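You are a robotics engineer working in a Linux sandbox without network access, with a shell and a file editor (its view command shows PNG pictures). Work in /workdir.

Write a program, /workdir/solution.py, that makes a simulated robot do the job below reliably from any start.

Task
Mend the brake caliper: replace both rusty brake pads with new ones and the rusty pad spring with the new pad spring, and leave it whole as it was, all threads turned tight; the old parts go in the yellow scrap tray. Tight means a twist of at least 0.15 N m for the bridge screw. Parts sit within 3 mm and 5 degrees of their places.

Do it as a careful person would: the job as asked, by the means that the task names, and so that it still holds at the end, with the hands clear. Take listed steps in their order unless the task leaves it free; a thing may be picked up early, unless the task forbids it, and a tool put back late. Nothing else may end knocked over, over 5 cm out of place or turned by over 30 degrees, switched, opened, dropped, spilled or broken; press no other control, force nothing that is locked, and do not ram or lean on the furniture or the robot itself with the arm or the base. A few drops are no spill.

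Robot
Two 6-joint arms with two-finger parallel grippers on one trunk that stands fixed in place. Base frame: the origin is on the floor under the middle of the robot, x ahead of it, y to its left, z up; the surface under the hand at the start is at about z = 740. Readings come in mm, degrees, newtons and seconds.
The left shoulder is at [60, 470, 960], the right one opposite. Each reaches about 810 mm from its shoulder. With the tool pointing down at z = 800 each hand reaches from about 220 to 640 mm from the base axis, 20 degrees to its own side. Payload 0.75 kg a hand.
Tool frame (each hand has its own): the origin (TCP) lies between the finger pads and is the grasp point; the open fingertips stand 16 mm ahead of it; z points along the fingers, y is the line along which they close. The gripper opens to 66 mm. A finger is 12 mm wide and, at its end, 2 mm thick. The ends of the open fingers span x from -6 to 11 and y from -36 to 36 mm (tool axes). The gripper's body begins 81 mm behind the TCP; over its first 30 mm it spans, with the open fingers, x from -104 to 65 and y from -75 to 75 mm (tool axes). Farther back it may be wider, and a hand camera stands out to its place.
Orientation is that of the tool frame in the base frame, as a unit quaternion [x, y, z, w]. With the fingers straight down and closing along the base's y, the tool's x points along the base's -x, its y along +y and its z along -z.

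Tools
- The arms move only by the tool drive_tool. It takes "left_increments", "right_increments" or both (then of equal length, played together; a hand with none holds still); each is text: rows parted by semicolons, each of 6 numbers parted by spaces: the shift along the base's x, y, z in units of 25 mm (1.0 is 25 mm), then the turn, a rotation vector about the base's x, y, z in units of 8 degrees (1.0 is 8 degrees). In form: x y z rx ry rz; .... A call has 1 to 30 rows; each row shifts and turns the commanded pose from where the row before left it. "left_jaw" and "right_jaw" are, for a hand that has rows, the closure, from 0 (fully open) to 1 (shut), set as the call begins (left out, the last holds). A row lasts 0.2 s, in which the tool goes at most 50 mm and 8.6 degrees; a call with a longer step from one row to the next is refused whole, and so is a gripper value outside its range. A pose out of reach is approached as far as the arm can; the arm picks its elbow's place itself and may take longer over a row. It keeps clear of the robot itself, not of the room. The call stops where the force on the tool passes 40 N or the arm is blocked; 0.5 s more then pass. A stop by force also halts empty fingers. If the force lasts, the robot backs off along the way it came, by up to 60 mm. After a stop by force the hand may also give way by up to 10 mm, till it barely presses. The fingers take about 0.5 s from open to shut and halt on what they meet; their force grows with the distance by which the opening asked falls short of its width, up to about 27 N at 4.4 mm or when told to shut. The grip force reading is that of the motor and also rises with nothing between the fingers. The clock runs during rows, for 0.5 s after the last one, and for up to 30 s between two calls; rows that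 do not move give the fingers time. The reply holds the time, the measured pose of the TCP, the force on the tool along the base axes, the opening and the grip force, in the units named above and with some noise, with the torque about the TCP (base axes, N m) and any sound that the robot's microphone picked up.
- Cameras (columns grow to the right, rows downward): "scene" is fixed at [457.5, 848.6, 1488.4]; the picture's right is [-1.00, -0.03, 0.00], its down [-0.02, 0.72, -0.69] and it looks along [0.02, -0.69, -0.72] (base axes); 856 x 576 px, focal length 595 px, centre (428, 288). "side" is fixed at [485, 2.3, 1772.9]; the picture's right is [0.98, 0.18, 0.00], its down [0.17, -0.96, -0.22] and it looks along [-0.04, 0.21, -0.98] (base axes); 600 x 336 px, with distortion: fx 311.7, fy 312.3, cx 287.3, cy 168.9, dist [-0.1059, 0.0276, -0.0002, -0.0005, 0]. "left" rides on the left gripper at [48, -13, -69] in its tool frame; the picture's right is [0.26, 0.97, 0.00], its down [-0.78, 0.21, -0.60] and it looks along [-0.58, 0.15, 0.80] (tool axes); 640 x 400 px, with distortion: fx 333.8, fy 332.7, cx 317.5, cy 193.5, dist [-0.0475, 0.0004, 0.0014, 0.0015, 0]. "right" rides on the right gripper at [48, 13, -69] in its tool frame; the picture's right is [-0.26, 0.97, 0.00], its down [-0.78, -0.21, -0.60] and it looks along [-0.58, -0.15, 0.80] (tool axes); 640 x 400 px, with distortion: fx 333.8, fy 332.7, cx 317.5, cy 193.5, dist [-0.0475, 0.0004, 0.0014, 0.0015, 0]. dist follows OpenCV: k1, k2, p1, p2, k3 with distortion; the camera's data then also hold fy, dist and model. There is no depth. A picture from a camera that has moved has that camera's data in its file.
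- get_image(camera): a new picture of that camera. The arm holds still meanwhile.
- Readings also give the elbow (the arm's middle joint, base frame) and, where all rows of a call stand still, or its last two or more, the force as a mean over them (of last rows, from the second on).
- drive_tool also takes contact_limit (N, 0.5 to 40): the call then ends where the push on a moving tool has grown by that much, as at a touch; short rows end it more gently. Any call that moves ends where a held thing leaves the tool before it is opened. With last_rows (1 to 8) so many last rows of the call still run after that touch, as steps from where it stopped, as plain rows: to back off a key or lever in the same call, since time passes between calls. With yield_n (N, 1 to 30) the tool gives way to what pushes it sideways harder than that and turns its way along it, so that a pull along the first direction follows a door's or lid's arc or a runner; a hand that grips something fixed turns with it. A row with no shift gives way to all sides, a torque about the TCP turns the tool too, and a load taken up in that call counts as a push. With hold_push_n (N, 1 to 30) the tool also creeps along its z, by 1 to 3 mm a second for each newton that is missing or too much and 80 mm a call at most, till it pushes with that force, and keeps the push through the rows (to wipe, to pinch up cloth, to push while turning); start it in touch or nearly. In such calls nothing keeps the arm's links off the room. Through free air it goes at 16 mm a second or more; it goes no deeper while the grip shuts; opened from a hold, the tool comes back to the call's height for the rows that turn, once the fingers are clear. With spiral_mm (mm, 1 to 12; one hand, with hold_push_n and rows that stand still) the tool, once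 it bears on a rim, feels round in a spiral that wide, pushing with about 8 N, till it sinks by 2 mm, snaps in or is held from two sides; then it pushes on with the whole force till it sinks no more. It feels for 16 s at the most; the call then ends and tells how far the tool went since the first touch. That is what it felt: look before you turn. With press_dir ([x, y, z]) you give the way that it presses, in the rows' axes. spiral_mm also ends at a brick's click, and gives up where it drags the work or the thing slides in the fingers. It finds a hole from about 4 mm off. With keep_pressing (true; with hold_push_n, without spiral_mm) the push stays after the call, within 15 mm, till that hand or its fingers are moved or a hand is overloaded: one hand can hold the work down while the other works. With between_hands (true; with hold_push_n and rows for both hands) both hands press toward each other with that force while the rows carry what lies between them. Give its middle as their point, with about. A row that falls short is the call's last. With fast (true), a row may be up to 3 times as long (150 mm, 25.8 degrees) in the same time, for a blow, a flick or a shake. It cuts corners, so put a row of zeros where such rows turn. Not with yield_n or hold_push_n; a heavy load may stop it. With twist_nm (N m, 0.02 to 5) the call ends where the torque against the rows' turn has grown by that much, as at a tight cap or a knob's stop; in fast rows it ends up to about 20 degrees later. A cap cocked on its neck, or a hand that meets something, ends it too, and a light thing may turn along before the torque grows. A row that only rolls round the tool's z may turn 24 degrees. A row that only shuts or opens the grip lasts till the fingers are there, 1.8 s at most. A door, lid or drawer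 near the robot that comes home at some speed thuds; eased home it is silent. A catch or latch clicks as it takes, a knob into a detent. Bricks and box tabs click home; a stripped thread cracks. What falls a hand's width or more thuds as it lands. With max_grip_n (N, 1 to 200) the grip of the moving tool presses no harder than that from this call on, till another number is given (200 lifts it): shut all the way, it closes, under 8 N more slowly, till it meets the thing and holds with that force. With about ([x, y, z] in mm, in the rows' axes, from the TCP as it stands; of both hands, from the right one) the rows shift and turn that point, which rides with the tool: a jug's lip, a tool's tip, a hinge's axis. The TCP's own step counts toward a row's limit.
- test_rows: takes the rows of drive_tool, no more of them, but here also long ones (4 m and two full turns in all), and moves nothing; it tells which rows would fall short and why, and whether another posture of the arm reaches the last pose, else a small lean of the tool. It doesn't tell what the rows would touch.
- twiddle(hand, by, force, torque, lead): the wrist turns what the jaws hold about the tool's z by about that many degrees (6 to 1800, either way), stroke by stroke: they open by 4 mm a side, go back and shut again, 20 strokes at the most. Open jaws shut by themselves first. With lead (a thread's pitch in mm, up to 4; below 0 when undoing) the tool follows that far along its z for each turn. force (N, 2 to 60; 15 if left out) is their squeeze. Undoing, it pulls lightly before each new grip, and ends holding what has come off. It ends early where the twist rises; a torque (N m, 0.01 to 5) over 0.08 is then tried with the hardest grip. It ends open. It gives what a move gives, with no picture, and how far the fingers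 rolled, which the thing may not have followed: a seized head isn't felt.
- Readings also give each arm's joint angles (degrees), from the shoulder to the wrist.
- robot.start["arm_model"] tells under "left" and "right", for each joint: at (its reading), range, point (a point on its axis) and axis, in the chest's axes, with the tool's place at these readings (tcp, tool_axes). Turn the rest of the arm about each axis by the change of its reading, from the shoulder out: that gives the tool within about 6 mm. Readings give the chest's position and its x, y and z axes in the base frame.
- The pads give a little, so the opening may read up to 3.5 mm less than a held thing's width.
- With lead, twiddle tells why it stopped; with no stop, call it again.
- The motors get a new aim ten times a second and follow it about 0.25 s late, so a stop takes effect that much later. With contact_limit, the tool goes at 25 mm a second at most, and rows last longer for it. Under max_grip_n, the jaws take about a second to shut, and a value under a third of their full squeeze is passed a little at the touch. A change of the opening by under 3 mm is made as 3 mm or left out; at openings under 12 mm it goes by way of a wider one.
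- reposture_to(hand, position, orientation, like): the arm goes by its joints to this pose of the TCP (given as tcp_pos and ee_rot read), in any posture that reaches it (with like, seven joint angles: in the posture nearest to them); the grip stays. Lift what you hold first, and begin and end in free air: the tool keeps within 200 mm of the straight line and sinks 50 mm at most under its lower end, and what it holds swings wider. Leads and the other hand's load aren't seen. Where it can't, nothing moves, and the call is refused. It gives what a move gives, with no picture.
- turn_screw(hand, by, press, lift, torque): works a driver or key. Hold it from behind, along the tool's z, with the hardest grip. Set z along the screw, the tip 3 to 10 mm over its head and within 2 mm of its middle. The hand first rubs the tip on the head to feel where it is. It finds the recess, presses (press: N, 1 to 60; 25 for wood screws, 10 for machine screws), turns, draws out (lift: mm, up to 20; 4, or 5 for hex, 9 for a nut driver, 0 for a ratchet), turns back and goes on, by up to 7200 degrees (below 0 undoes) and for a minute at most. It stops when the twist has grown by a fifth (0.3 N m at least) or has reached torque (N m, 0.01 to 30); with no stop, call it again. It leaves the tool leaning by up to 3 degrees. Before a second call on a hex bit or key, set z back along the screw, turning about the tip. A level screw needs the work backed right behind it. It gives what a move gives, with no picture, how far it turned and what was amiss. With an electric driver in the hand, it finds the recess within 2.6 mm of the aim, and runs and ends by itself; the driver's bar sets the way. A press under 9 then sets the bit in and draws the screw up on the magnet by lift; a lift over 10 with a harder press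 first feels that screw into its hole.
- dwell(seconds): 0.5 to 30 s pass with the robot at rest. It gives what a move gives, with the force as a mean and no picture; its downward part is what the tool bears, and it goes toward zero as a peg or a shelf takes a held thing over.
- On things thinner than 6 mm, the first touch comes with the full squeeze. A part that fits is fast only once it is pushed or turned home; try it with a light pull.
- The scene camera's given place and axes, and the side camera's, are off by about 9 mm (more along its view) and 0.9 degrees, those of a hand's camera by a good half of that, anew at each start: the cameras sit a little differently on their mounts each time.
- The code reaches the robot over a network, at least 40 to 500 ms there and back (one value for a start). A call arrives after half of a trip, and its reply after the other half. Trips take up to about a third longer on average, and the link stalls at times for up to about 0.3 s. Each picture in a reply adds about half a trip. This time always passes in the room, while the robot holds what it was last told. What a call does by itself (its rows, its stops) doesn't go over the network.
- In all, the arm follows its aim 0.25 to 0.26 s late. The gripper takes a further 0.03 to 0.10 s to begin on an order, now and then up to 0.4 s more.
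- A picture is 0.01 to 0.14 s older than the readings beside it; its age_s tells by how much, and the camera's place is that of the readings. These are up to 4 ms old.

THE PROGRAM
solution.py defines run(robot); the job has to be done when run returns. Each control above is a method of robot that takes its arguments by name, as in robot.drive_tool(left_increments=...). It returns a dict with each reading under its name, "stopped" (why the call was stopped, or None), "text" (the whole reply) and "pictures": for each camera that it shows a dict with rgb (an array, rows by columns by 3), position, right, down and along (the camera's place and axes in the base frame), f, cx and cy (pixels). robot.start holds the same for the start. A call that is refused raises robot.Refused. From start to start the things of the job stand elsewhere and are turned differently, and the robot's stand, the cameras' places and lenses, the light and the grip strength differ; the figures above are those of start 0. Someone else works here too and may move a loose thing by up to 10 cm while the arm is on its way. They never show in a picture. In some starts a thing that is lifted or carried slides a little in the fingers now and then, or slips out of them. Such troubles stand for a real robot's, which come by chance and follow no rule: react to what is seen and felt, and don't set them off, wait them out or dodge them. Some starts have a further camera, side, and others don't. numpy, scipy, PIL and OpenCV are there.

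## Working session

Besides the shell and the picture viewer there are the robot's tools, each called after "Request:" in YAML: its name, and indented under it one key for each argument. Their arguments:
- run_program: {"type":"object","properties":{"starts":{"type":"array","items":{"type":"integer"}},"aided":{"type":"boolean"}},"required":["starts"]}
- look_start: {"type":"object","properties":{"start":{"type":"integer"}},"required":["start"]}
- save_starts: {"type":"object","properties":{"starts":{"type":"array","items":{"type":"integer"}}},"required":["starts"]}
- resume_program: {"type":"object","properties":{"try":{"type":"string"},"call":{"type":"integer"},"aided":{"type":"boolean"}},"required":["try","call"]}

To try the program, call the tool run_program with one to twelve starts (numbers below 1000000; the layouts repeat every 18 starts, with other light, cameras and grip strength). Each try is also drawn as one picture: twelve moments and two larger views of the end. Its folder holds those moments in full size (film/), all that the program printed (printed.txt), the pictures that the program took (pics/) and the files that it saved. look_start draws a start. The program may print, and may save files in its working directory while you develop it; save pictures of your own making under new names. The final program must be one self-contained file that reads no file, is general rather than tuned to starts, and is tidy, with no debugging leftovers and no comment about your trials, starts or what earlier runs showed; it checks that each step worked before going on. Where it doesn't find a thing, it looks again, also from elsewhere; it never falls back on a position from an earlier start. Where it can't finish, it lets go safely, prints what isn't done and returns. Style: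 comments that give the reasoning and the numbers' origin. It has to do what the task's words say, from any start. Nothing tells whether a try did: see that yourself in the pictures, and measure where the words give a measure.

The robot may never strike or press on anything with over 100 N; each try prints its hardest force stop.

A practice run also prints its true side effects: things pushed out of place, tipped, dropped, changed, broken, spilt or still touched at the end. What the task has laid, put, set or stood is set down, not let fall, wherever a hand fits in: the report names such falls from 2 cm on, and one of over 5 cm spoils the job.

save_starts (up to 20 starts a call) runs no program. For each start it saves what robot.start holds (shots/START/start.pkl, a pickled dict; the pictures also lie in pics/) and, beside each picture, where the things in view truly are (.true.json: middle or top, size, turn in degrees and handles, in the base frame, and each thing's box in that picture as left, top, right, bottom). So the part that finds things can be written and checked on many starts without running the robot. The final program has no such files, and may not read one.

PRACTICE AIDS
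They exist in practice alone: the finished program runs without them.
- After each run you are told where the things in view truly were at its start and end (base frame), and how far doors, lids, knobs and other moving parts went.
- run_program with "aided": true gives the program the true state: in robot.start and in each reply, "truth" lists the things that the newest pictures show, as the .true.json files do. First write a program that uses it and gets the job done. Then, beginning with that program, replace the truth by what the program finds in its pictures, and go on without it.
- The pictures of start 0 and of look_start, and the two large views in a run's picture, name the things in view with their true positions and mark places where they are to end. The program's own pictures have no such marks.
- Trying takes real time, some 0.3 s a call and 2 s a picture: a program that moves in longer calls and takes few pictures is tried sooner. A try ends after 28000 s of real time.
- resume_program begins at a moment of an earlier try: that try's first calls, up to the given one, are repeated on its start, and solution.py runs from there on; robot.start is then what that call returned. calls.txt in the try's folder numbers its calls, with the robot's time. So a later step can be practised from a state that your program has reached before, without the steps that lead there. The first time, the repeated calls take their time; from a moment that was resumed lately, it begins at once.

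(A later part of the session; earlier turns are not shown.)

View /workdir/v/a.png

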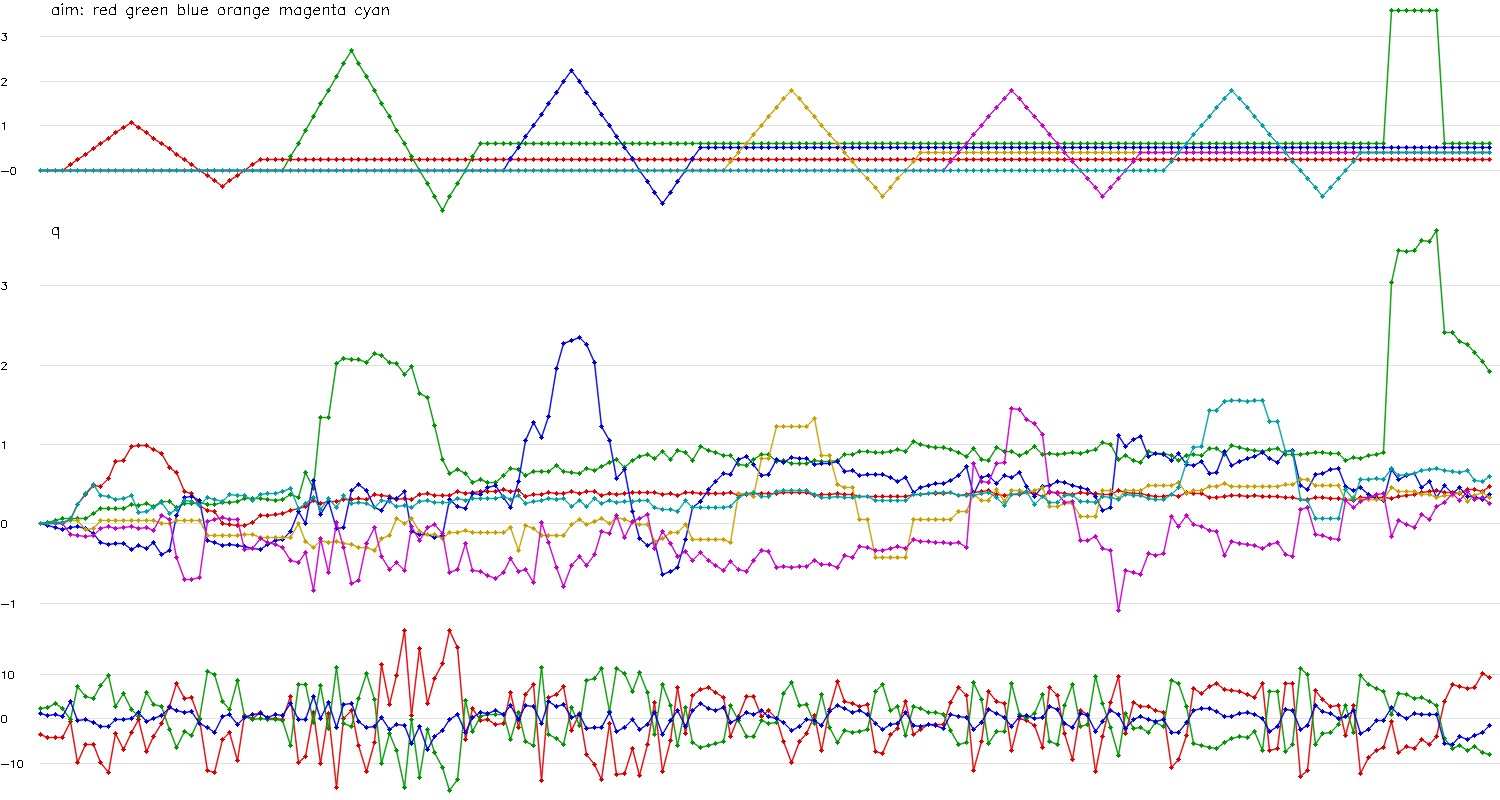

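```bash
cd /workdir && ls && cat build.sh && wc -l src/*.py && cat src/a_geom.py src/b_shape.py src/c_parts.py
```

```text
__pycache__
an1.py
an2.py
an3.py
build.sh
cal0.pkl
cal1.pkl
d3
dev.py
finger.pkl
kin.py
lib0.py
m_cal.py
m_cal2.py
m_finger.py
m_kin.py
m_rack.py
meas.py
mont.py
pics
plot.py
runs
shots
solution.py
src
start0
summ.py
v
x1.py
x2.py
x_common.py
zoom.py
#!/bin/bash
# usage: build.sh main.py  -> solution.py
cd /workdir; cat src/*.py $@ > solution.py; python3 -m py_compile solution.py
   99 src/a_geom.py
   74 src/b_shape.py
  104 src/c_parts.py
  205 src/d_see.py
  168 src/e_arm.py
  102 src/f_cell.py
  752 total
import cv2
import numpy as np
from scipy.spatial import ConvexHull
from scipy.spatial.transform import Rotation

norm = np.linalg.norm
EX, EY, EZ = np.eye(3)


# ---------------------------------------------------------------------------------------------
# Poses. A pose is a 4 x 4 matrix in mm. A small change of a pose is six numbers: a shift in mm
# and a rotation vector in degrees, both along the base axes, turning about a named point.
# ---------------------------------------------------------------------------------------------

def turn(vector):
    return Rotation.from_rotvec(vector, degrees=True).as_matrix()


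def turn_of(matrix):
    return Rotation.from_matrix(matrix).as_rotvec(degrees=True)


def rot_x(angle):
    c, s = np.cos(np.radians(angle)), np.sin(np.radians(angle))
    return np.array([[1., 0, 0], [0, c, -s], [0, s, c]])


def rot_y(angle):
    c, s = np.cos(np.radians(angle)), np.sin(np.radians(angle))
    return np.array([[c, 0, s], [0, 1., 0], [-s, 0, c]])


def rot_z(angle):
    c, s = np.cos(np.radians(angle)), np.sin(np.radians(angle))
    return np.array([[c, -s, 0], [s, c, 0], [0, 0, 1.]])


def pose(position=(0, 0, 0), rotation=np.eye(3)):
    result = np.eye(4)
    result[:3, :3], result[:3, 3] = rotation, position
    return result


def inv(a):
    return pose(-a[:3, :3].T @ a[:3, 3], a[:3, :3].T)


def carry(a, points):
    return np.asarray(points, float) @ a[:3, :3].T + a[:3, 3]


def shifted(a, shift):
    return pose(a[:3, 3] + shift, a[:3, :3])


def raised(a, height):
    return shifted(a, EZ * height)


def motion(change, about):
    """The pose that applies a change of six numbers about the given point."""
    rotation = turn(change[3:])
    return pose(about + change[:3] - rotation @ about, rotation)


def change_between(a, b, about=None):
    """The six numbers that take pose a to pose b, about a's origin unless a point is given."""
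    about = a[:3, 3] if about is None else about
    step = b @ inv(a)
    return np.r_[carry(step, about) - about, turn_of(step[:3, :3])]


def unit(vector):
    return vector / norm(vector, axis=-1, keepdims=True)


def angle_between(a, b):
    return np.degrees(np.arccos(np.clip(unit(a) @ unit(b), -1, 1)))


def yaw_of(a):
    return np.degrees(np.arctan2(a[1, 0], a[0, 0]))


def wrapped(angle, period=360):
    return (angle + period / 2) % period - period / 2


def spread(mm, degrees):
    """Covariance of a change, from standard deviations (one number, or one for each axis)."""
    return np.diag(np.r_[np.ones(3) * mm, np.ones(3) * degrees] ** 2)


def lever(offset):
    """Maps a change about one point to the same change about a point lying `offset` from it."""
    result = np.eye(6)
    result[:3, 3:] = np.radians(np.cross(offset, np.eye(3)))
    return result


# ---------------------------------------------------------------------------------------------
# Shapes. Every thing is a few convex solids, each of one paint.
# ---------------------------------------------------------------------------------------------

GREY, DARK, YELLOW, RED, RUST, BLUE, TEAL, GREEN = range(8)


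class Solid:
    """A convex hull. `trust` weighs its outline in a fit; at 0 it only hides what lies behind."""

    def __init__(self, points, paint, trust=1.0):
        self.points, self.paint, self.trust = np.asarray(points, float), paint, trust
        hull = ConvexHull(self.points)
        _, first, face = np.unique(hull.equations.round(3) + 0.0, axis=0, return_index=True,
                                   return_inverse=True)
        self.planes, face = hull.equations[first], face.ravel()
        self.edges = [(*sorted(set(hull.simplices[i]) & set(hull.simplices[j])), face[i], face[j])
                      for i, near in enumerate(hull.neighbors) for j in near
                      if i < j and face[i] != face[j]]


class Shape:
    """Solids that move as one, with points every 1.5 mm along their edges."""

    def __init__(self, solids):
        self.solids = solids
        self.planes = np.vstack([s.planes for s in solids])
        self.starts = np.cumsum([0] + [len(s.planes) for s in solids[:-1]])
        self.paints = np.array([s.paint for s in solids])
        self.corners = np.vstack([s.points for s in solids])
        rows = []
        for solid, start in zip(solids, self.starts):
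            for a, b, face, other in solid.edges if solid.trust else []:
                a, b = solid.points[a], solid.points[b]
                count = int(np.ceil(norm(b - a) / 1.5))
                rows += [np.r_[a + (b - a) * (k + .5) / count, (b - a) / count, start + face,
                               start + other, solid.paint, solid.trust] for k in range(count)]
        rows = np.array(rows).reshape(-1, 10)
        self.spots, self.steps, self.trust = rows[:, :3], rows[:, 3:6], rows[:, 9]
        self.faces, self.spot_paint = rows[:, 6:8].astype(int), rows[:, 8].astype(int)

    def hit(self, origin, rays):
        """How far along each ray (in its own lengths) the shape begins, and the paint there."""
        slope = (rays @ self.planes[:, :3].T).astype(np.float32)
        slope[slope == 0] = 1e-9
        reach = -(self.planes[:, :3] @ origin + self.planes[:, 3]).astype(np.float32) / slope
        enter = np.maximum.reduceat(np.where(slope < 0, reach, -np.inf), self.starts, axis=1)
        leave = np.minimum.reduceat(np.where(slope > 0, reach, np.inf), self.starts, axis=1)
        enter[(enter >= leave) | (leave <= 0)] = np.inf
        return enter.min(1), self.paints[enter.argmin(1)]

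    def clearance(self, points):
        """A lower bound on each point's distance from the shape; below 0 inside it."""
        depth = points @ self.planes[:, :3].T + self.planes[:, 3]
        return np.maximum.reduceat(depth, self.starts, axis=1).min(1)


def box(xs, ys, zs):
    return np.array([[x, y, z] for x in xs for y in ys for z in zs], float)


def slab(half_x, half_y, radius, zs, middle=(0, 0), count=5):
    """Corner points of an upright prism over a rectangle with rounded corners."""
    arc = np.radians(np.linspace(0, 90, count))
    quarter = np.c_[half_x - radius + radius * np.cos(arc), half_y - radius + radius * np.sin(arc)]
    ring = np.vstack([quarter * (a, b) for a in (1, -1) for b in (1, -1)])
    return np.array([[x + middle[0], y + middle[1], z]
                     for x, y in np.unique(ring.round(6), axis=0) for z in zs])


def disc(radius, zs, middle=(0, 0), count=6):
    return slab(radius, radius, radius, zs, middle, count)


# ---------------------------------------------------------------------------------------------
# The things of the job. Sizes are in mm, measured by fitting these solids to close pictures.
# Fixtures have their origin on the bench under their middle; loose parts as noted.
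# ---------------------------------------------------------------------------------------------

BENCH = 740.        # height of the bench top, from the task
DECK = 96.          # the caliper's machined top face, over the bench
SCREW_SPAN = 56.    # each threaded hole lies this far along the caliper from its middle
PAD_SEAT = 18.5     # a seated pad's middle lies this far from the disc's middle plane
PAD_HEIGHT = 76.    # and this high over the bench

# Paint, then mean and deviation of colour_features() for it.
PAINTS = [(GREY, (-.1, 0, 0), (.3, .04, .07)), (DARK, (-1.3, 0, 0), (.35, .06, .08)),
          (YELLOW, (-.45, .17, -1.1), (.35, .08, .35)), (RED, (-.8, 1.0, -.5), (.3, .3, .2)),
          (RUST, (-1., .35, -.4), (.35, .1, .14)), (BLUE, (-.6, -.55, .85), (.35, .2, .25)),
          (TEAL, (-.85, -.45, .35), (.3, .13, .1)), (GREEN, (-.6, -.7, -.2), (.3, .2, .12))]


def across(points):
    """Lays an upright prism along x: its outline then spans y and z."""
    return points[:, [2, 0, 1]]


def finger_solids(gap):
    """Both fingers at an opening, in the tool's axes: a wedge to the tip, and the bow behind it."""
    y = gap / 2
    wedge = np.vstack([box((-2, 8), (y, y + 1.7), [16]), box((-16.6, 16.1), (y + 4, y + 19.7), [-25])])
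    bow = np.vstack([box((-17.5, 17), (y + 4, y + 21), [-23]), box((-22, 20), [y + 38], [-36]),
                     box((-36, 27), (y + 9, y + 42), [-80])])
    return [Solid(points * (1, side, 1), DARK, trust)
            for side in (1, -1) for points, trust in ((wedge, 1), (bow, 0))]


def caliper_shape():
    """Lengthwise along y. The window for the pads is 52 by 84; four pieces surround it."""
    face = slab(37.9, 67.7, 6.5, (DECK - .4, DECK - .2))
    body = np.vstack([slab(38, 67.8, 6.5, [DECK - .4]), slab(40.7, 70.5, 10, [DECK - 3.2]),
                      slab(41.7, 71.5, 10, (44, DECK - 6)), slab(38.7, 68.5, 10, [39])])
    solids = [Solid(box((-61.7, 61.7), (-103.8, 103.8), (0, 9.7)), TEAL),
              Solid(box((-11, 11), (-72, 72), (9, 70)), GREY, 0)]
    for side in (1, -1):
        for points, paint, trust, back in ((face, GREY, 1, 0), (body, RED, .3, .3)):
            for axis, half in ((0, 26), (1, 42)):
                outer = points[side * points[:, axis] > 0]
                inner = outer.copy()
                inner[:, axis] = side * (half + back)
                solids.append(Solid(np.vstack([outer, inner]), paint, trust))
        solids += [Solid(box((side * 26, side * 26.3), (-42, 42), (40, DECK - .4)), DARK, 0),
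                   Solid(box((-26, 26), (side * 42, side * 42.3), (40, DECK - .4)), DARK, 0),
                   Solid(np.vstack([box((-10, 10), [side * 60, side * 72], (9, 57)),
                                    box((-10, 10), [side * 90], (9, 35))]), GREY, 0),
                   Solid(disc(4, (DECK - 1, DECK - .1), (0, side * SCREW_SPAN)), DARK, 0)]
        for end in (1, -1):
            piston = np.vstack([disc(20.7, (side * 36, side * 52.2), (end * 21, 66), 4),
                                disc(17.7, [side * 55.2], (end * 21, 66), 4)])
            solids += [Solid(across(piston), RED, .2),
                       Solid(across(disc(6.4, (side * 38, side * 50.4), (end * 58, 76), 3)), DARK, .1),
                       Solid(disc(5.3, (9.7, 14), (side * 49.3, end * 91.3), 3), GREY, .3)]
    return Shape(solids)


def rack_shape():
    """The rack of new pads; its two slots run along y."""
    return Shape([Solid(box((-42, 42), (-50, 50), (0, 19.5)), DARK),
                  Solid(box((-42, 42), (-66, 66), (0, 3)), DARK),
                  *(Solid(disc(5.3, (3, 8), (0, y), 3), GREY, .3) for y in (-58, 58))])


def key_shape():
    """The hex key in its block, about the key's shaft; the block runs along +y."""
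    handle = np.vstack([slab(37.7, 8.7, 6, (100, 112)), slab(34.7, 4.7, 3, (96, 116))])
    return Shape([Solid(box((-14, 14), (-16, 114), (0, 34.5)), GREY, 0),
                  Solid(box((-14, 14), (-32, 130), (0, 8)), GREY, 0),
                  Solid(disc(3.2, (34, 90), count=3), DARK), Solid(handle, GREEN),
                  Solid(disc(6, (83.5, 98), count=3), GREEN, .2),
                  *(Solid(disc(4.6, (34.4, 34.6), (0, y)), DARK) for y in (62, 98))])


def pad_shape(plate, lining):
    """Origin in the middle of its 14 x 82 x 64 box; the lining faces +x, the tab is on top."""
    return Shape([Solid(across(slab(41, 22.9, 4.2, (-7, -2.3), (0, -9.1), 4)), plate),
                  Solid(across(slab(13.9, 15.9, 4.5, (-7, -2.3), (0, 15.9), 4)), plate),
                  Solid(across(slab(38.5, 22, 4, (-2.3, 6.8), (0, -9), 4)), lining, .15)])


def bridge_shape():
    """Origin between its feet, level with their soles; lengthwise along y."""
    bar = np.vstack([slab(13.05, 69.2, 13, (9, 15), count=7), slab(12, 68.2, 12, (8, 16), count=7)])
    return Shape([Solid(bar, YELLOW),
                  *(Solid(disc(11.9, (0, 8.5), (0, y)), YELLOW) for y in (-SCREW_SPAN, SCREW_SPAN))])


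def screw_shape():
    """Origin under the head, 13 wide and 8 high; the M8 shank reaches 25 down from there."""
    return Shape([Solid(np.vstack([disc(6.5, (0, 7.5)), disc(5.9, [8.1])]), DARK),
                  Solid(disc(3.9, (-25, 0), count=4), DARK)])


def spring_shape(paint):
    """Origin under its middle; two flat wings along y and a hump between them."""
    return Shape([Solid(box((-19, 19), (-40, 40), (0, 1)), paint),
                  Solid(box((-19, 19), (-8, 8), (1, 13)), paint)])
```

```bash
cd /workdir && cat src/d_see.py
```

```text
# ---------------------------------------------------------------------------------------------
# Pictures, and fitting shapes to them.
# ---------------------------------------------------------------------------------------------

def colour_features(rgb):
    """Log brightness, red-green and blue-yellow, all relative to the picture's light greys."""
    some = rgb[::4, ::4].reshape(-1, 3) + 8
    light = some.mean(1)
    grey = (np.ptp(np.log(some), axis=1) < .33) & (light > .62 * np.percentile(light, 95))
    white = np.median(some[grey], axis=0) if grey.sum() > 100 else np.full(3, 170.)
    red, green, blue = np.moveaxis(np.log(rgb / white.astype(np.float32) + .06), 2, 0)
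    return np.dstack([(red + green + blue) / 3, red - green, blue - (red + green) / 2])


class Picture:
    def __init__(self, data):
        self.rgb = np.asarray(data["rgb"], np.float32)
        self.size = np.array(self.rgb.shape[1::-1])
        axes = np.array([data["right"], data["down"], data["along"]], float).T
        self.given = pose(data["position"], Rotation.from_matrix(axes).as_matrix())
        self.focal = np.array([data["f"], data.get("fy", data["f"])], float)
        self.centre = np.array([data["cx"], data["cy"]], float)
        self.dist = np.array(data.get("dist", np.zeros(5)), float)
        self.features = colour_features(cv2.GaussianBlur(self.rgb, (0, 0), .7))
        odds = np.zeros((len(set(row[0] for row in PAINTS)), *self.rgb.shape[:2]), np.float32)
        for paint, mean, deviation in PAINTS:
            miss = (((self.features - np.float32(mean)) / np.float32(deviation)) ** 2).sum(2)
            odds[paint] += (1 + miss / 6) ** -4.5 / np.prod(deviation)
        self.paint = odds / odds.sum(0)

    def _bend(self, flat):
        k1, k2, p1, p2, k3 = self.dist
        x, y = flat[..., 0], flat[..., 1]
        r2 = np.minimum(x * x + y * y, 2.2)
        gain = 1 + r2 * (k1 + r2 * (k2 + r2 * k3))
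        return np.stack([x * gain + 2 * p1 * x * y + p2 * (r2 + 2 * x * x),
                         y * gain + 2 * p2 * x * y + p1 * (r2 + 2 * y * y)], -1)

    def pixels(self, points):
        """Where points given in the camera's own axes show."""
        flat = points[..., :2] / np.maximum(points[..., 2:], 5.)
        return self._bend(np.clip(flat, -4, 4)) * self.focal + self.centre

    def rays(self, pixels):
        """Sight lines through pixels, in the camera's own axes and of depth 1."""
        aim = (np.asarray(pixels, float) - self.centre) / self.focal
        flat = aim.copy()
        for _ in range(5):
            flat += aim - self._bend(flat)
        return np.concatenate([flat, np.ones_like(flat[..., :1])], -1)

    def shows(self, pixels, margin=3):
        return ((pixels >= margin) & (pixels <= self.size - 1 - margin)).all(-1)


def sample(image, pixels):
    pixels = pixels.astype(np.float32)
    return cv2.remap(image, pixels[..., 0], pixels[..., 1], cv2.INTER_LINEAR,
                     borderMode=cv2.BORDER_REPLICATE)


def first_hit(camera, rays, things):
    """Depth and paint of the nearest thing along sight lines; the bench counts as grey."""
    depth, paint = np.full(len(rays), np.inf), np.full(len(rays), GREY)
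    for shape, place in things:
        local = inv(place) @ camera
        reach, colour = shape.hit(local[:3, 3], rays @ local[:3, :3].T)
        paint = np.where(reach < depth, colour, paint)
        depth = np.minimum(depth, reach)
    return depth, paint


class Outline:
    """The points where some things' silhouettes should part two paints in a picture."""

    def __init__(self, picture, camera, things, others=(), margin=3, most=420, side=2.5):
        parts = []
        for shape, place in things:
            facing = shape.planes @ np.r_[carry(inv(place), camera[:3, 3]), 1] > 0
            rim = facing[shape.faces[:, 0]] != facing[shape.faces[:, 1]]
            outward = shape.planes[shape.faces[rim], :3].sum(1)
            parts.append((carry(place, shape.spots[rim]), shape.steps[rim] @ place[:3, :3].T,
                          outward @ place[:3, :3].T, shape.spot_paint[rim], shape.trust[rim]))
        points, steps, outward, paint, trust = (np.concatenate(x) for x in zip(*parts))
        view = inv(camera)
        local = carry(view, points)
        pixels = picture.pixels(local)
        along = picture.pixels(carry(view, points + .1 * steps)) - pixels
        length = 10 * norm(along, axis=1) * picture.shows(pixels, margin) * (local[:, 2] > 15)
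        # One point for about every 3 px of outline, so that near and far edges count alike.
        marks = np.cumsum(length) // max(3., length.sum() / (2 * most))
        keep = np.flatnonzero(np.diff(marks, prepend=0) > 0)
        points, outward, paint, trust, local, pixels, along = (
            x[keep] for x in (points, outward, paint, trust, local, pixels, along))
        normals = unit(along[:, ::-1] * (1, -1))
        out = picture.pixels(carry(view, points + .01 * outward)) - pixels
        normals *= np.where((out * normals).sum(1) < 0, -1, 1)[:, None]
        probes = np.vstack([pixels + k * normals for k in (-.5, -side, .7, side)])
        depth, seen = first_hit(camera, picture.rays(probes), [*things, *others])
        depth, seen = depth.reshape(4, -1), seen.reshape(4, -1)
        keep = ((depth[0] > local[:, 2] - 2.5) & (seen[0] == paint) & (seen[1] == paint)
                & (seen[2] == seen[3]) & (seen[3] != paint))
        self.points, self.pixels, self.normals = points[keep], pixels[keep], normals[keep]
        self.inner, self.outer, self.trust = paint[keep], seen[3][keep], trust[keep]
        self.picture, self.view = picture, view

    def only(self, keep):
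        for name in ("points", "pixels", "normals", "inner", "outer", "trust"):
            setattr(self, name, getattr(self, name)[keep])
        return self

    def slopes(self, about):
        """Pixels of travel of each point for each of the six numbers of a change."""
        moved = [carry(self.view @ motion(.01 * change, about), self.points) for change in np.eye(6)]
        return np.moveaxis(self.picture.pixels(np.array(moved)) - self.pixels, 0, 2) * 100

    def edges(self, reach):
        """Along each normal: offsets of colour steps, and how well each suits the two paints."""
        offsets = np.arange(-reach - 3, reach + 3.1, .5)
        line = self.pixels[:, None] + offsets[:, None] * self.normals[:, None]
        along = self.normals[:, None, ::-1] * (1, -1)
        colours = sum(sample(self.picture.rgb, line + k * along) for k in (-1, 0, 1)) / 3
        lead = np.zeros(line.shape[:2])
        for paint in set(self.inner) | set(self.outer):
            sign = 1. * (self.inner == paint) - .5 * (self.outer == paint)
            lead += sign[:, None] * sample(self.picture.paint[paint], line)
        count = len(offsets) - 12
        suits = sum(lead[:, k:k + count] - lead[:, 12 - k:12 - k + count] for k in (0, 1, 2, 3)) / 4
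        slope = sum(colours[:, 6 + k:6 + k + count] - colours[:, 6 - k:6 - k + count] for k in (1, 2))
        slope = norm(slope, axis=2)
        before, here, after = slope[:, :-2], slope[:, 1:-1], slope[:, 2:]
        peak = (here > before) & (here >= after) & self.picture.shows(line[:, 7:-7], 2)
        fine = .25 * (before - after) / np.minimum(before - 2 * here + after, -1e-6)
        worth = np.clip(suits[:, 1:-1], 0, 1) * (here / slope.max(1, keepdims=True).clip(12)) ** .5
        return offsets[7:-7] + np.clip(fine, -.25, .25), peak * worth


class Fit:
    """A fitted motion of the things (base frame), its covariance and how much outline agreed."""

    def __init__(self, step, covariance=None, count=0, share=0.):
        self.step, self.covariance, self.count, self.share = step, covariance, count, share

    def good(self, count=40, share=.6):
        return self.count >= count and self.share >= share


def rough_search(picture, camera, things, others, covariance, about, rng):
    """A change within the covariance under which the outline parts the right paints best."""
    line = Outline(picture, camera, things, margin=-70, most=200, side=4)
    if len(line.points) < 10:
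        return np.zeros(6)
    width, height = picture.size
    grid = np.stack(np.meshgrid(np.arange(2, width, 4), np.arange(2, height, 4)), -1)
    free = np.isinf(first_hit(camera, picture.rays(grid.reshape(-1, 2)), others)[0])
    free = np.pad(free.reshape(grid.shape[:2]), 1)
    slopes, root = line.slopes(about), np.linalg.cholesky(covariance)
    mean, scatter = np.zeros(6), 1.3 * np.eye(6)
    for blur, tries in ((4, 3000), (3, 1000), (2.5, 600), (2, 600), (1.5, 400), (1.5, 400)):
        paints = np.array([cv2.GaussianBlur(p, (0, 0), blur) for p in picture.paint])
        draws = mean + rng.standard_normal((tries, 6)) @ scatter.T
        pixels = line.pixels + np.tensordot(draws @ root.T, slopes, (1, 2))
        score, valid = 0, True
        for sign in (-1, 1):
            at = pixels + sign * (blur + 1) * line.normals
            x, y = np.rint(at[..., 0]).astype(int), np.rint(at[..., 1]).astype(int)
            valid &= free[(y // 4 + 1).clip(0, free.shape[0] - 1), (x // 4 + 1).clip(0, free.shape[1] - 1)]
            x, y = x.clip(0, width - 1), y.clip(0, height - 1)
            score = score - sign * (paints[line.inner, y, x] - .5 * paints[line.outer, y, x])
        score = (score * valid).sum(1) - .4 * (draws ** 2).sum(1)
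        best = draws[np.argsort(-score)[:25]]
        mean = best[:10].mean(0)
        scatter = np.linalg.cholesky(np.cov(best.T) + .1 * scatter @ scatter.T)
    return root @ best[0]


def fit(picture, camera, things, others, covariance, about, search=False, edges=Outline.edges):
    """Moves `things` as one, within the covariance (about a point), onto their outline."""
    stiffness, change = np.linalg.inv(covariance), np.zeros(6)
    if search:
        change = rough_search(picture, camera, things, others, covariance, about,
                              np.random.default_rng(int(search)))
    for reach, widths in ((12, (6, 5, 4, 3, 2.5)), (6, (3, 2.2, 1.6, 1.2)), (4, (1.2, .9, .7, .7))):
        step = motion(change, about)
        line = Outline(picture, camera, [(shape, step @ place) for shape, place in things], others)
        if len(line.points) < 8:
            return Fit(np.eye(4))
        offsets, worth = edges(line, reach)
        slopes = (line.normals[:, :, None] * line.slopes(about + change[:3])).sum(1)
        more = np.zeros(6)
        for width in widths:
            miss = offsets - (slopes @ more)[:, None]
            odds = worth * np.exp(-.5 * (miss / width) ** 2)
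            total = odds.sum(1)
            aim = (odds * offsets).sum(1) / (total + 1e-9)
            # Neighbouring points share their errors: about eight of them count as one.
            weight = line.trust * total / (total + .12) / (8 * (.7 * width) ** 2)
            known = stiffness + slopes.T @ (weight[:, None] * slopes)
            more = np.linalg.solve(known, slopes.T @ (weight * aim) - stiffness @ change)
        change = change + more
    agreed = ((abs(offsets - (slopes @ more)[:, None]) < 1.2) & (worth > .2)).any(1)
    return Fit(motion(change, about), np.linalg.inv(known), int(agreed.sum()),
               float(np.average(agreed, weights=line.trust)))
```

```bash
cd /workdir && cat src/e_arm.py src/f_cell.py x_common.py x1.py x2.py dev.py
```

```text
# ---------------------------------------------------------------------------------------------
# The arms. Joint angles here: azimuth, upper arm from upright, elbow bend, forearm roll, wrist
# bend, tool roll. All zero is the arm stretched straight up.
# ---------------------------------------------------------------------------------------------

DOWN = np.diag([-1., 1, -1])        # fingers straight down, closing along the base's y
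TIP = np.array([2., 0, 16])         # between the fingertips, in the tool's axes
FULL_GAP = 66.
# The ranges of robot.start["arm_model"] in these angles, less a margin for sag. The elbow keeps
# 17 degrees of bend, since a stretched arm cannot correct its reach.
LOWEST = np.array([-170, -85, 17, -165, 12, -168.])
HIGHEST = np.array([170, 78.5, 160, 165, 121, 168.])
# Half of the band in which each joint's friction holds it still, from reversing small steps.
FRICTION = np.array([.15, .8, .38, .15, .2, .15])
STILL = "0 0 0 0 0 0"


class Trouble(Exception):
    """A step did not work."""


class Arm:
    """One arm: its kinematics, its calibration and moves that land where they are meant to."""

    def __init__(self, robot, side):
        self.robot, self.side = robot, side
        model = robot.start["arm_model"][side]
        points = np.array(model["point"])
        self.shoulder = points[1] + np.round(robot.start["chest position"])
        self.links = [norm(b - a) for a, b in
                      ((points[1], points[3]), (points[3], points[5]), (points[5], model["tcp"]))]
        self.slack, self.jaw, self.held = np.zeros(6), 0., None
        self.joints = self.aim = self.inverse(self.reading(robot.start))
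        self.note(robot.start)
        self.mount = inv(self.reading(robot.start)) @ Picture(robot.start["pictures"][side]).given
        # Joint offsets (6), shoulder shift (3), sag of shoulder and elbow (2), camera mount (6),
        # and what is left over near the posture of the last picture (6).
        self.errors, self.seen_at = np.zeros(23), self.joints

    def reading(self, reply):
        return pose(reply[self.side + "_tcp_pos"],
                    Rotation.from_quat(reply[self.side + "_ee_rot"]).as_matrix())

    def chain(self, q):
        """Elbow, wrist and the tool's pose, as the motors would report them."""
        base = rot_z(q[0])
        upper, fore = base @ rot_y(q[1]), base @ rot_y(q[1] + q[2])
        tool = fore @ rot_z(q[3]) @ rot_y(q[4]) @ rot_z(q[5])
        elbow = self.shoulder + self.links[0] * upper[:, 2]
        wrist = elbow + self.links[1] * fore[:, 2]
        return elbow, wrist, pose(wrist + self.links[2] * tool[:, 2], tool)

    def forward(self, q):
        return self.chain(q)[2]

    def inverse(self, tool):
        """Joints for a reported pose, elbow up; beyond reach, the elbow comes out straight."""
        upper, fore, hand = self.links
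        wrist = tool[:3, 3] - hand * tool[:3, 2] - self.shoulder
        far = norm(wrist)
        angles = np.degrees(np.arccos(np.clip(
            [wrist[2] / far, (far ** 2 + upper ** 2 - fore ** 2) / (2 * upper * far),
             (far ** 2 - upper ** 2 - fore ** 2) / (2 * upper * fore)], -1, 1)))
        q = [np.degrees(np.arctan2(wrist[1], wrist[0])), angles[0] - angles[1], angles[2]]
        m = (rot_z(q[0]) @ rot_y(q[1] + q[2])).T @ tool[:3, :3]
        return np.r_[q, np.degrees([np.arctan2(m[1, 2], m[0, 2]), np.arccos(np.clip(m[2, 2], -1, 1)),
                                    np.arctan2(m[2, 1], -m[2, 0])])]

    def nearness(self, q):
        return np.exp(-.5 * np.sum(((q - self.seen_at) / (15, 15, 25, 25, 25, 80)) ** 2))

    def tool(self, q=None, errors=None):
        """The true pose of the tool at these joint readings."""
        q = self.joints if q is None else q
        errors = self.errors if errors is None else errors
        bent = q + errors[:6]
        bent[1:3] += errors[9:11] * (np.sin(np.radians([q[1], q[1] + q[2]])) - (.75, 1))
        tool = shifted(self.forward(bent), errors[6:9])
        return motion(errors[17:] * self.nearness(q), tool[:3, 3]) @ tool

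    def camera(self, q=None, errors=None):
        errors = self.errors if errors is None else errors
        return self.tool(q, errors) @ motion(errors[11:17], TIP) @ self.mount

    def joints_for(self, tool):
        """The readings at which the tool truly has this pose; None if the arm cannot take it."""
        q = self.inverse(shifted(tool, -self.errors[6:9])) - self.errors[:6]
        for _ in range(2):
            q = self.inverse(tool @ inv(self.tool(q)) @ self.forward(q))
        return q if np.all((q >= LOWEST) & (q <= HIGHEST)) else None

    def note(self, reply):
        self.reply = reply
        self.gap = reply[self.side + "_finger_gap"]
        self.moved_to(self.inverse(self.reading(reply)))

    def moved_to(self, q):
        self.slack = self.slack - (q - self.joints)
        self.joints = q

    def drive(self, aims, jaw=None, rest=0, **options):
        """Plays joint aims, one a row. Returns the reason if the robot stopped the call."""
        poses = [self.forward(q) for q in (self.aim, *aims)]
        rows = [" ".join("%.5f" % x for x in change_between(a, b) / (25, 25, 25, 8, 8, 8))
                for a, b in zip(poses, poses[1:])] + [STILL] * rest
        if jaw is not None:
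            self.jaw = options[self.side + "_jaw"] = float(np.clip(jaw, 0, 1))
        lead = self.aim - self.joints - self.slack
        for first in range(0, len(rows), 30):
            options[self.side + "_increments"] = ";".join(rows[first:first + 30])
            reply = self.robot.drive_tool(**options)
            stopped = reply["stopped"] or ("out of reach" in reply["text"] and "out of reach")
            if stopped:
                break
        if len(aims):
            self.slack, self.aim = self.slack + aims[-1] - self.aim, aims[-1]
        self.note(reply)
        if stopped:
            self.slack, self.aim = np.zeros(6), self.joints + lead
        return stopped

    def follow(self, path, **options):
        """Moves the joints along a path, the aims leading each joint by its friction."""
        self.slack = np.clip(self.slack, -1.3 * FRICTION, 1.3 * FRICTION)
        aims, slack, last = [], self.slack, self.joints
        for q in path:
            step = q - last
            wanted = np.sign(step) * np.maximum(FRICTION, np.sign(step) * slack)
            slack = slack + (wanted - slack) * np.clip(abs(step) / .08, 0, 1)
            aims.append(self.aim + q - self.joints + slack - self.slack)
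            last = q
        return self.drive(aims, **options)

    def line(self, target, pace=15., start=None):
        """Joints along the straight way to a pose, `pace` mm and at most 5 degrees apart."""
        start = self.tool() if start is None else start
        change = change_between(start, target)
        count = int(max(norm(change[:3]) / pace, norm(change[3:]) / 5)) + 1
        path = [self.joints_for(motion(change * (k + 1) / count, start[:3, 3]) @ start)
                for k in range(count)]
        if any(q is None for q in path):
            raise Trouble("the %s arm cannot reach %s" % (self.side, target[:3, 3].round()))
        return path

    def sweep(self, q, start=None):
        """Joints along the even way to q, in steps that keep a row under its limits."""
        start = self.joints if start is None else start
        count = int(abs(q - start) @ (1.2, 1.2, 1, 1, 1, 1) / 6.5) + 1
        return [start + (q - start) * (k + 1) / count for k in range(count)]

    def miss(self, target, point=TIP):
        """How far a point of the tool is from where the target pose puts it, and the turn left."""
        tool = self.tool()
        return change_between(tool, target, carry(tool, point))

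    def settle(self, target, within=.5, point=TIP, tries=7):
        """Nudges the tool in free air until it is at the pose; friction leaves it short at first."""
        for _ in range(tries):
            miss = self.miss(target, point)
            if norm(miss[:3]) < within and norm(miss[3:]) < within:
                return True
            self.follow(self.line(target))
        return norm(self.miss(target, point)[:3]) < 2 * within

    def open_to(self, gap, **options):
        return self.drive([], jaw=1 - gap / FULL_GAP, rest=1, **options)


# ---------------------------------------------------------------------------------------------
# What the program believes about the work cell, and how pictures correct it.
# ---------------------------------------------------------------------------------------------

# Deviations of Arm.errors before any picture: the task's figures for the joints and the camera's
# mount, and what such a model leaves unexplained (0.4 mm, 0.15 degrees).
ARM_DOUBT = np.r_[1.2, 1.2, 1.5, 3, 3, 3, 4, 4, 3, .7, .7, 6, 4, 6, .4, .4, .4, .4, .4, .4, .15, .15, .15]


class Thing:
    """A shape at a place. While an arm holds it, `place` is in that tool's axes."""

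    def __init__(self, name, shape, place=None):
        self.name, self.shape, self.place, self.arm = name, shape, place, None

    def now(self):
        return self.arm.tool() @ self.place if self.arm else self.place


class Cell:
    """A Kalman filter over both arms' errors and the fixtures' places (x, y, yaw)."""

    def __init__(self, robot):
        self.robot = robot
        self.arms = [Arm(robot, side) for side in ("left", "right")]
        self.caliper, self.rack, self.key = self.fixtures = [
            Thing("caliper", caliper_shape()), Thing("rack", rack_shape()), Thing("hex key", key_shape())]
        self.parts = []
        self.state = np.zeros(46 + 9)
        self.doubt = np.diag(np.r_[ARM_DOUBT, ARM_DOUBT, np.tile([12, 12, 3], 3)] ** 2)
        for k, arm in enumerate(self.arms):
            arm.span = slice(23 * k, 23 * k + 23)
            arm.errors = self.state[arm.span]
        for k, fixture in enumerate(self.fixtures):
            fixture.span = slice(46 + 3 * k, 49 + 3 * k)

    def fixture_place(self, fixture, state):
        x, y, yaw = state[fixture.span]
        return pose((x, y, BENCH), rot_z(yaw))

    def put(self, fixture, x, y, yaw):
        self.state[fixture.span] = x, y, yaw
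        fixture.place = self.fixture_place(fixture, self.state)

    def scenery(self, arm, without=()):
        """Everything that the arm's camera may see, its own fingers included."""
        return [(Shape(finger_solids(round(arm.gap, 1))), arm.tool())] + [
            (thing.shape, thing.now()) for thing in self.fixtures + self.parts
            if thing.place is not None and thing not in without]

    def snap(self, arm):
        """A picture from the hand; the arm's left-over error is carried on to this posture."""
        picture = Picture(self.robot.get_image(camera=arm.side)["pictures"][arm.side])
        arm.moved_to(arm.inverse(picture.given @ inv(arm.mount)))
        kept, local = arm.nearness(arm.joints) * .95, np.arange(arm.span.stop - 6, arm.span.stop)
        self.state[local] *= kept
        self.doubt[local] *= kept
        self.doubt[:, local] *= kept
        self.doubt[local, local] += (1 - kept ** 2) * ARM_DOUBT[-6:] ** 2
        arm.seen_at = arm.joints
        return picture

    def learn(self, picture, arm, shapes, others, place_of, about, count=40):
        """Fits shapes whose place in the base frame is place_of(state), and corrects the state."""
        camera, place = arm.camera(), place_of(self.state)

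        def apparent(state):
            return camera @ inv(arm.camera(errors=state[arm.span])) @ place_of(state)

        slopes = np.array([change_between(place, apparent(self.state + .01 * nudge), about)
                           for nudge in np.eye(len(self.state))]).T * 100
        expected = slopes @ self.doubt @ slopes.T + spread(.1, .05)
        distance = norm(about - camera[:3, 3])
        unsure = np.sqrt(np.trace(expected[:3, :3])) * picture.focal[0] / distance > 5
        result = fit(picture, camera, shapes, others, expected, about, search=unsure)
        change = change_between(np.eye(4), result.step, about)
        if not result.good(count) or change @ np.linalg.solve(expected, change) > 60:
            return False
        gain = self.doubt @ slopes.T @ np.linalg.inv(expected)
        self.state += gain @ change
        self.doubt -= gain @ (expected - result.covariance) @ gain.T
        for fixture in self.fixtures:
            if fixture.place is not None:
                old, fixture.place = fixture.place, self.fixture_place(fixture, self.state)
                for part in self.parts:
                    if getattr(part, "rests_on", None) is fixture:
                        part.place = fixture.place @ inv(old) @ part.place
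        return True

    def learn_fingers(self, picture, arm):
        """The fingers' outline tells how the camera sits on its mount."""
        return self.learn(picture, arm, self.scenery(arm)[:1], [],
                          lambda state: arm.tool(errors=state[arm.span]), carry(arm.tool(), TIP))

    def learn_fixture(self, picture, arm, fixture, along=()):
        """A fixture's outline, with that of the parts `along`, tells where the hand truly is."""
        shapes = [(thing.shape, thing.place) for thing in (fixture, *along)]
        about = carry(fixture.place, (0, 0, fixture.shape.corners[:, 2].max()))
        return self.learn(picture, arm, shapes, self.scenery(arm, (fixture, *along)),
                          lambda state: self.fixture_place(fixture, state), about)


import pickle
np.set_printoptions(precision=2, suppress=True, linewidth=200)
def truth(r, name):
    t = r.get('truth'); t = t['things'] if isinstance(t, dict) else t
    return [x for x in t or [] if x['name'] == name]
def brief(r):
    keep = [l for l in r['text'].split('\n') if not l.startswith(('chest', 'left_joint', 'right_joint', 'left_elbow', 'right_elbow', 'left joints', 'right joints'))]
    return ' | '.join(keep)
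def xsetup(robot):
    cell = Cell(robot); s = robot.start
    b = truth(s, 'pad bridge')[0]['centre']
    cell.put(cell.caliper, b[0], b[1], 0); cell.put(cell.rack, b[0] + 50, b[1] - 260, 0); cell.put(cell.key, b[0] - 155, b[1] - 314, 0)
    C = cell.caliper.place
    def part(n, sh, pl, on):
        t = Thing(n, sh, on.place @ pl); t.rests_on = on; cell.parts.append(t); return t
    cell.bridge = part('bridge', bridge_shape(), pose((0, 0, DECK)), cell.caliper)
    cell.screws = [part('screw', screw_shape(), pose((0, y, DECK + 16)), cell.caliper) for y in (56, -56)]
    cell.old = [part('old pad', pad_shape(RUST, RUST), pose((k * PAD_SEAT, 0, PAD_HEIGHT), rot_z(90 + 90 * k)), cell.caliper) for k in (-1, 1)]
    cell.oldspring = part('old spring', spring_shape(RUST), pose((0, 0, 90)), cell.caliper)
    cell.new = [part('new pad', pad_shape(BLUE, DARK), pose((k * 27, 0, 36)), cell.rack) for k in (-1, 1)]
    for a in cell.arms:
        print('fingers', cell.learn_fingers(Picture(s['pictures'][a.side]), a), a.errors[11:17])
    return cell
def xgo(a, T):
    q = a.joints_for(T); assert q is not None, T
    a.follow(a.sweep(q))
def xlook(cell, a, along=()):
    p = cell.snap(a); t0 = a.tool()
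    ok = cell.learn_fixture(p, a, cell.caliper, along)
    print('look', ok, change_between(t0, a.tool()))
    return p
def run(robot):
    cell = xsetup(robot); a = cell.arms[0]
    C = lambda: cell.caliper.place
    al = [cell.bridge, *cell.screws]
    for d, R in (((-20, 0, 220), DOWN), ((-20, 0, 170), rot_z(-40) @ rot_y(-15) @ DOWN), ((0, 56, 150), DOWN)):
        xgo(a, C() @ pose(d, R)); xlook(cell, a, al)
    print(a.errors, cell.state[46:])
    a.open_to(24)
    for z in (145, 129.5):
        T = C() @ pose((0, 56, z), DOWN)
        a.follow(a.line(T, 6))
        for k in range(4):
            print(a.miss(T), a.slack); a.follow(a.line(T))
        print(a.miss(T)); xlook(cell, a, al[:1]); print(a.miss(T))
    for k in range(5):
        r = robot.twiddle(hand='left', by=-360, force=60, lead=-1.25); print(brief(r)); a.note(r); print(a.miss(T))
        r = robot.get_image(camera='left'); print(truth(r, 'bridge screw'))
def run(robot):
    a = Arm(robot, 'left'); L = []
    xgo(a, pose((475, 120, 920), rot_z(-40) @ DOWN))
    def rec(tag): L.append((tag, a.reply['time'], a.aim.copy(), a.joints.copy(), a.reply['left_wrist_force'], a.reply['left_moment']))
    for k in range(4): a.drive([], rest=3); rec('w')
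    for j, st in enumerate((.12, .3, .25, .2, .2, .2)):
        for s in [1] * 9 + [-1] * 12 + [1] * 5:
            a.drive([a.aim + np.eye(6)[j] * st * s]); rec('j%d' % j)
        for k in range(3): a.drive([], rest=3); rec('w')
    for s in (3, -3):
        a.drive([a.aim + np.eye(6)[1] * s]); rec('big')
        for k in range(6): a.drive([], rest=1 + 3 * k); rec('w')
    pickle.dump(L, open('log.pkl', 'wb'))
import glob,pickle,json,os,sys,time
import numpy as np
np.set_printoptions(precision=2,suppress=True,linewidth=200)
def load(names=None):
    g={}
    for f in sorted(glob.glob('/workdir/src/*.py')):
        if names is None or os.path.basename(f)[0] in names: exec(compile(open(f).read(),f,'exec'),g)
    return g
globals().update({k:v for k,v in load().items() if not k.startswith('__')})
from mont import mont
from zoom import zoom
def overlay(pic,cam,things,others=(),s=2,crop=None,gamma=.8,edges=None):
    im=(255*(pic.rgb[...,::-1]/255.)**gamma).astype(np.uint8)
    im=cv2.resize(im,None,fx=s,fy=s,interpolation=cv2.INTER_CUBIC)
    l=Outline(pic,cam,things,others,most=1000)
    if len(l.points):
        o,w=(edges or Outline.edges)(l,4); ok=((abs(o)<1.2)&(w>.2)).any(1)
        for p,k in zip(l.pixels,ok): cv2.circle(im,tuple(np.int32(((p+.5)*s-.5)*16)),14,(0,255,0) if k else (255,0,255),-1,cv2.LINE_AA,4)
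    if crop: x,y,w,h=[int(c*s) for c in crop]; im=im[y:y+h,x:x+w]
    return im
def tool_of(r,h): return pose(r[h+'_tcp_pos'],Rotation.from_quat(r[h+'_ee_rot']).as_matrix())
```

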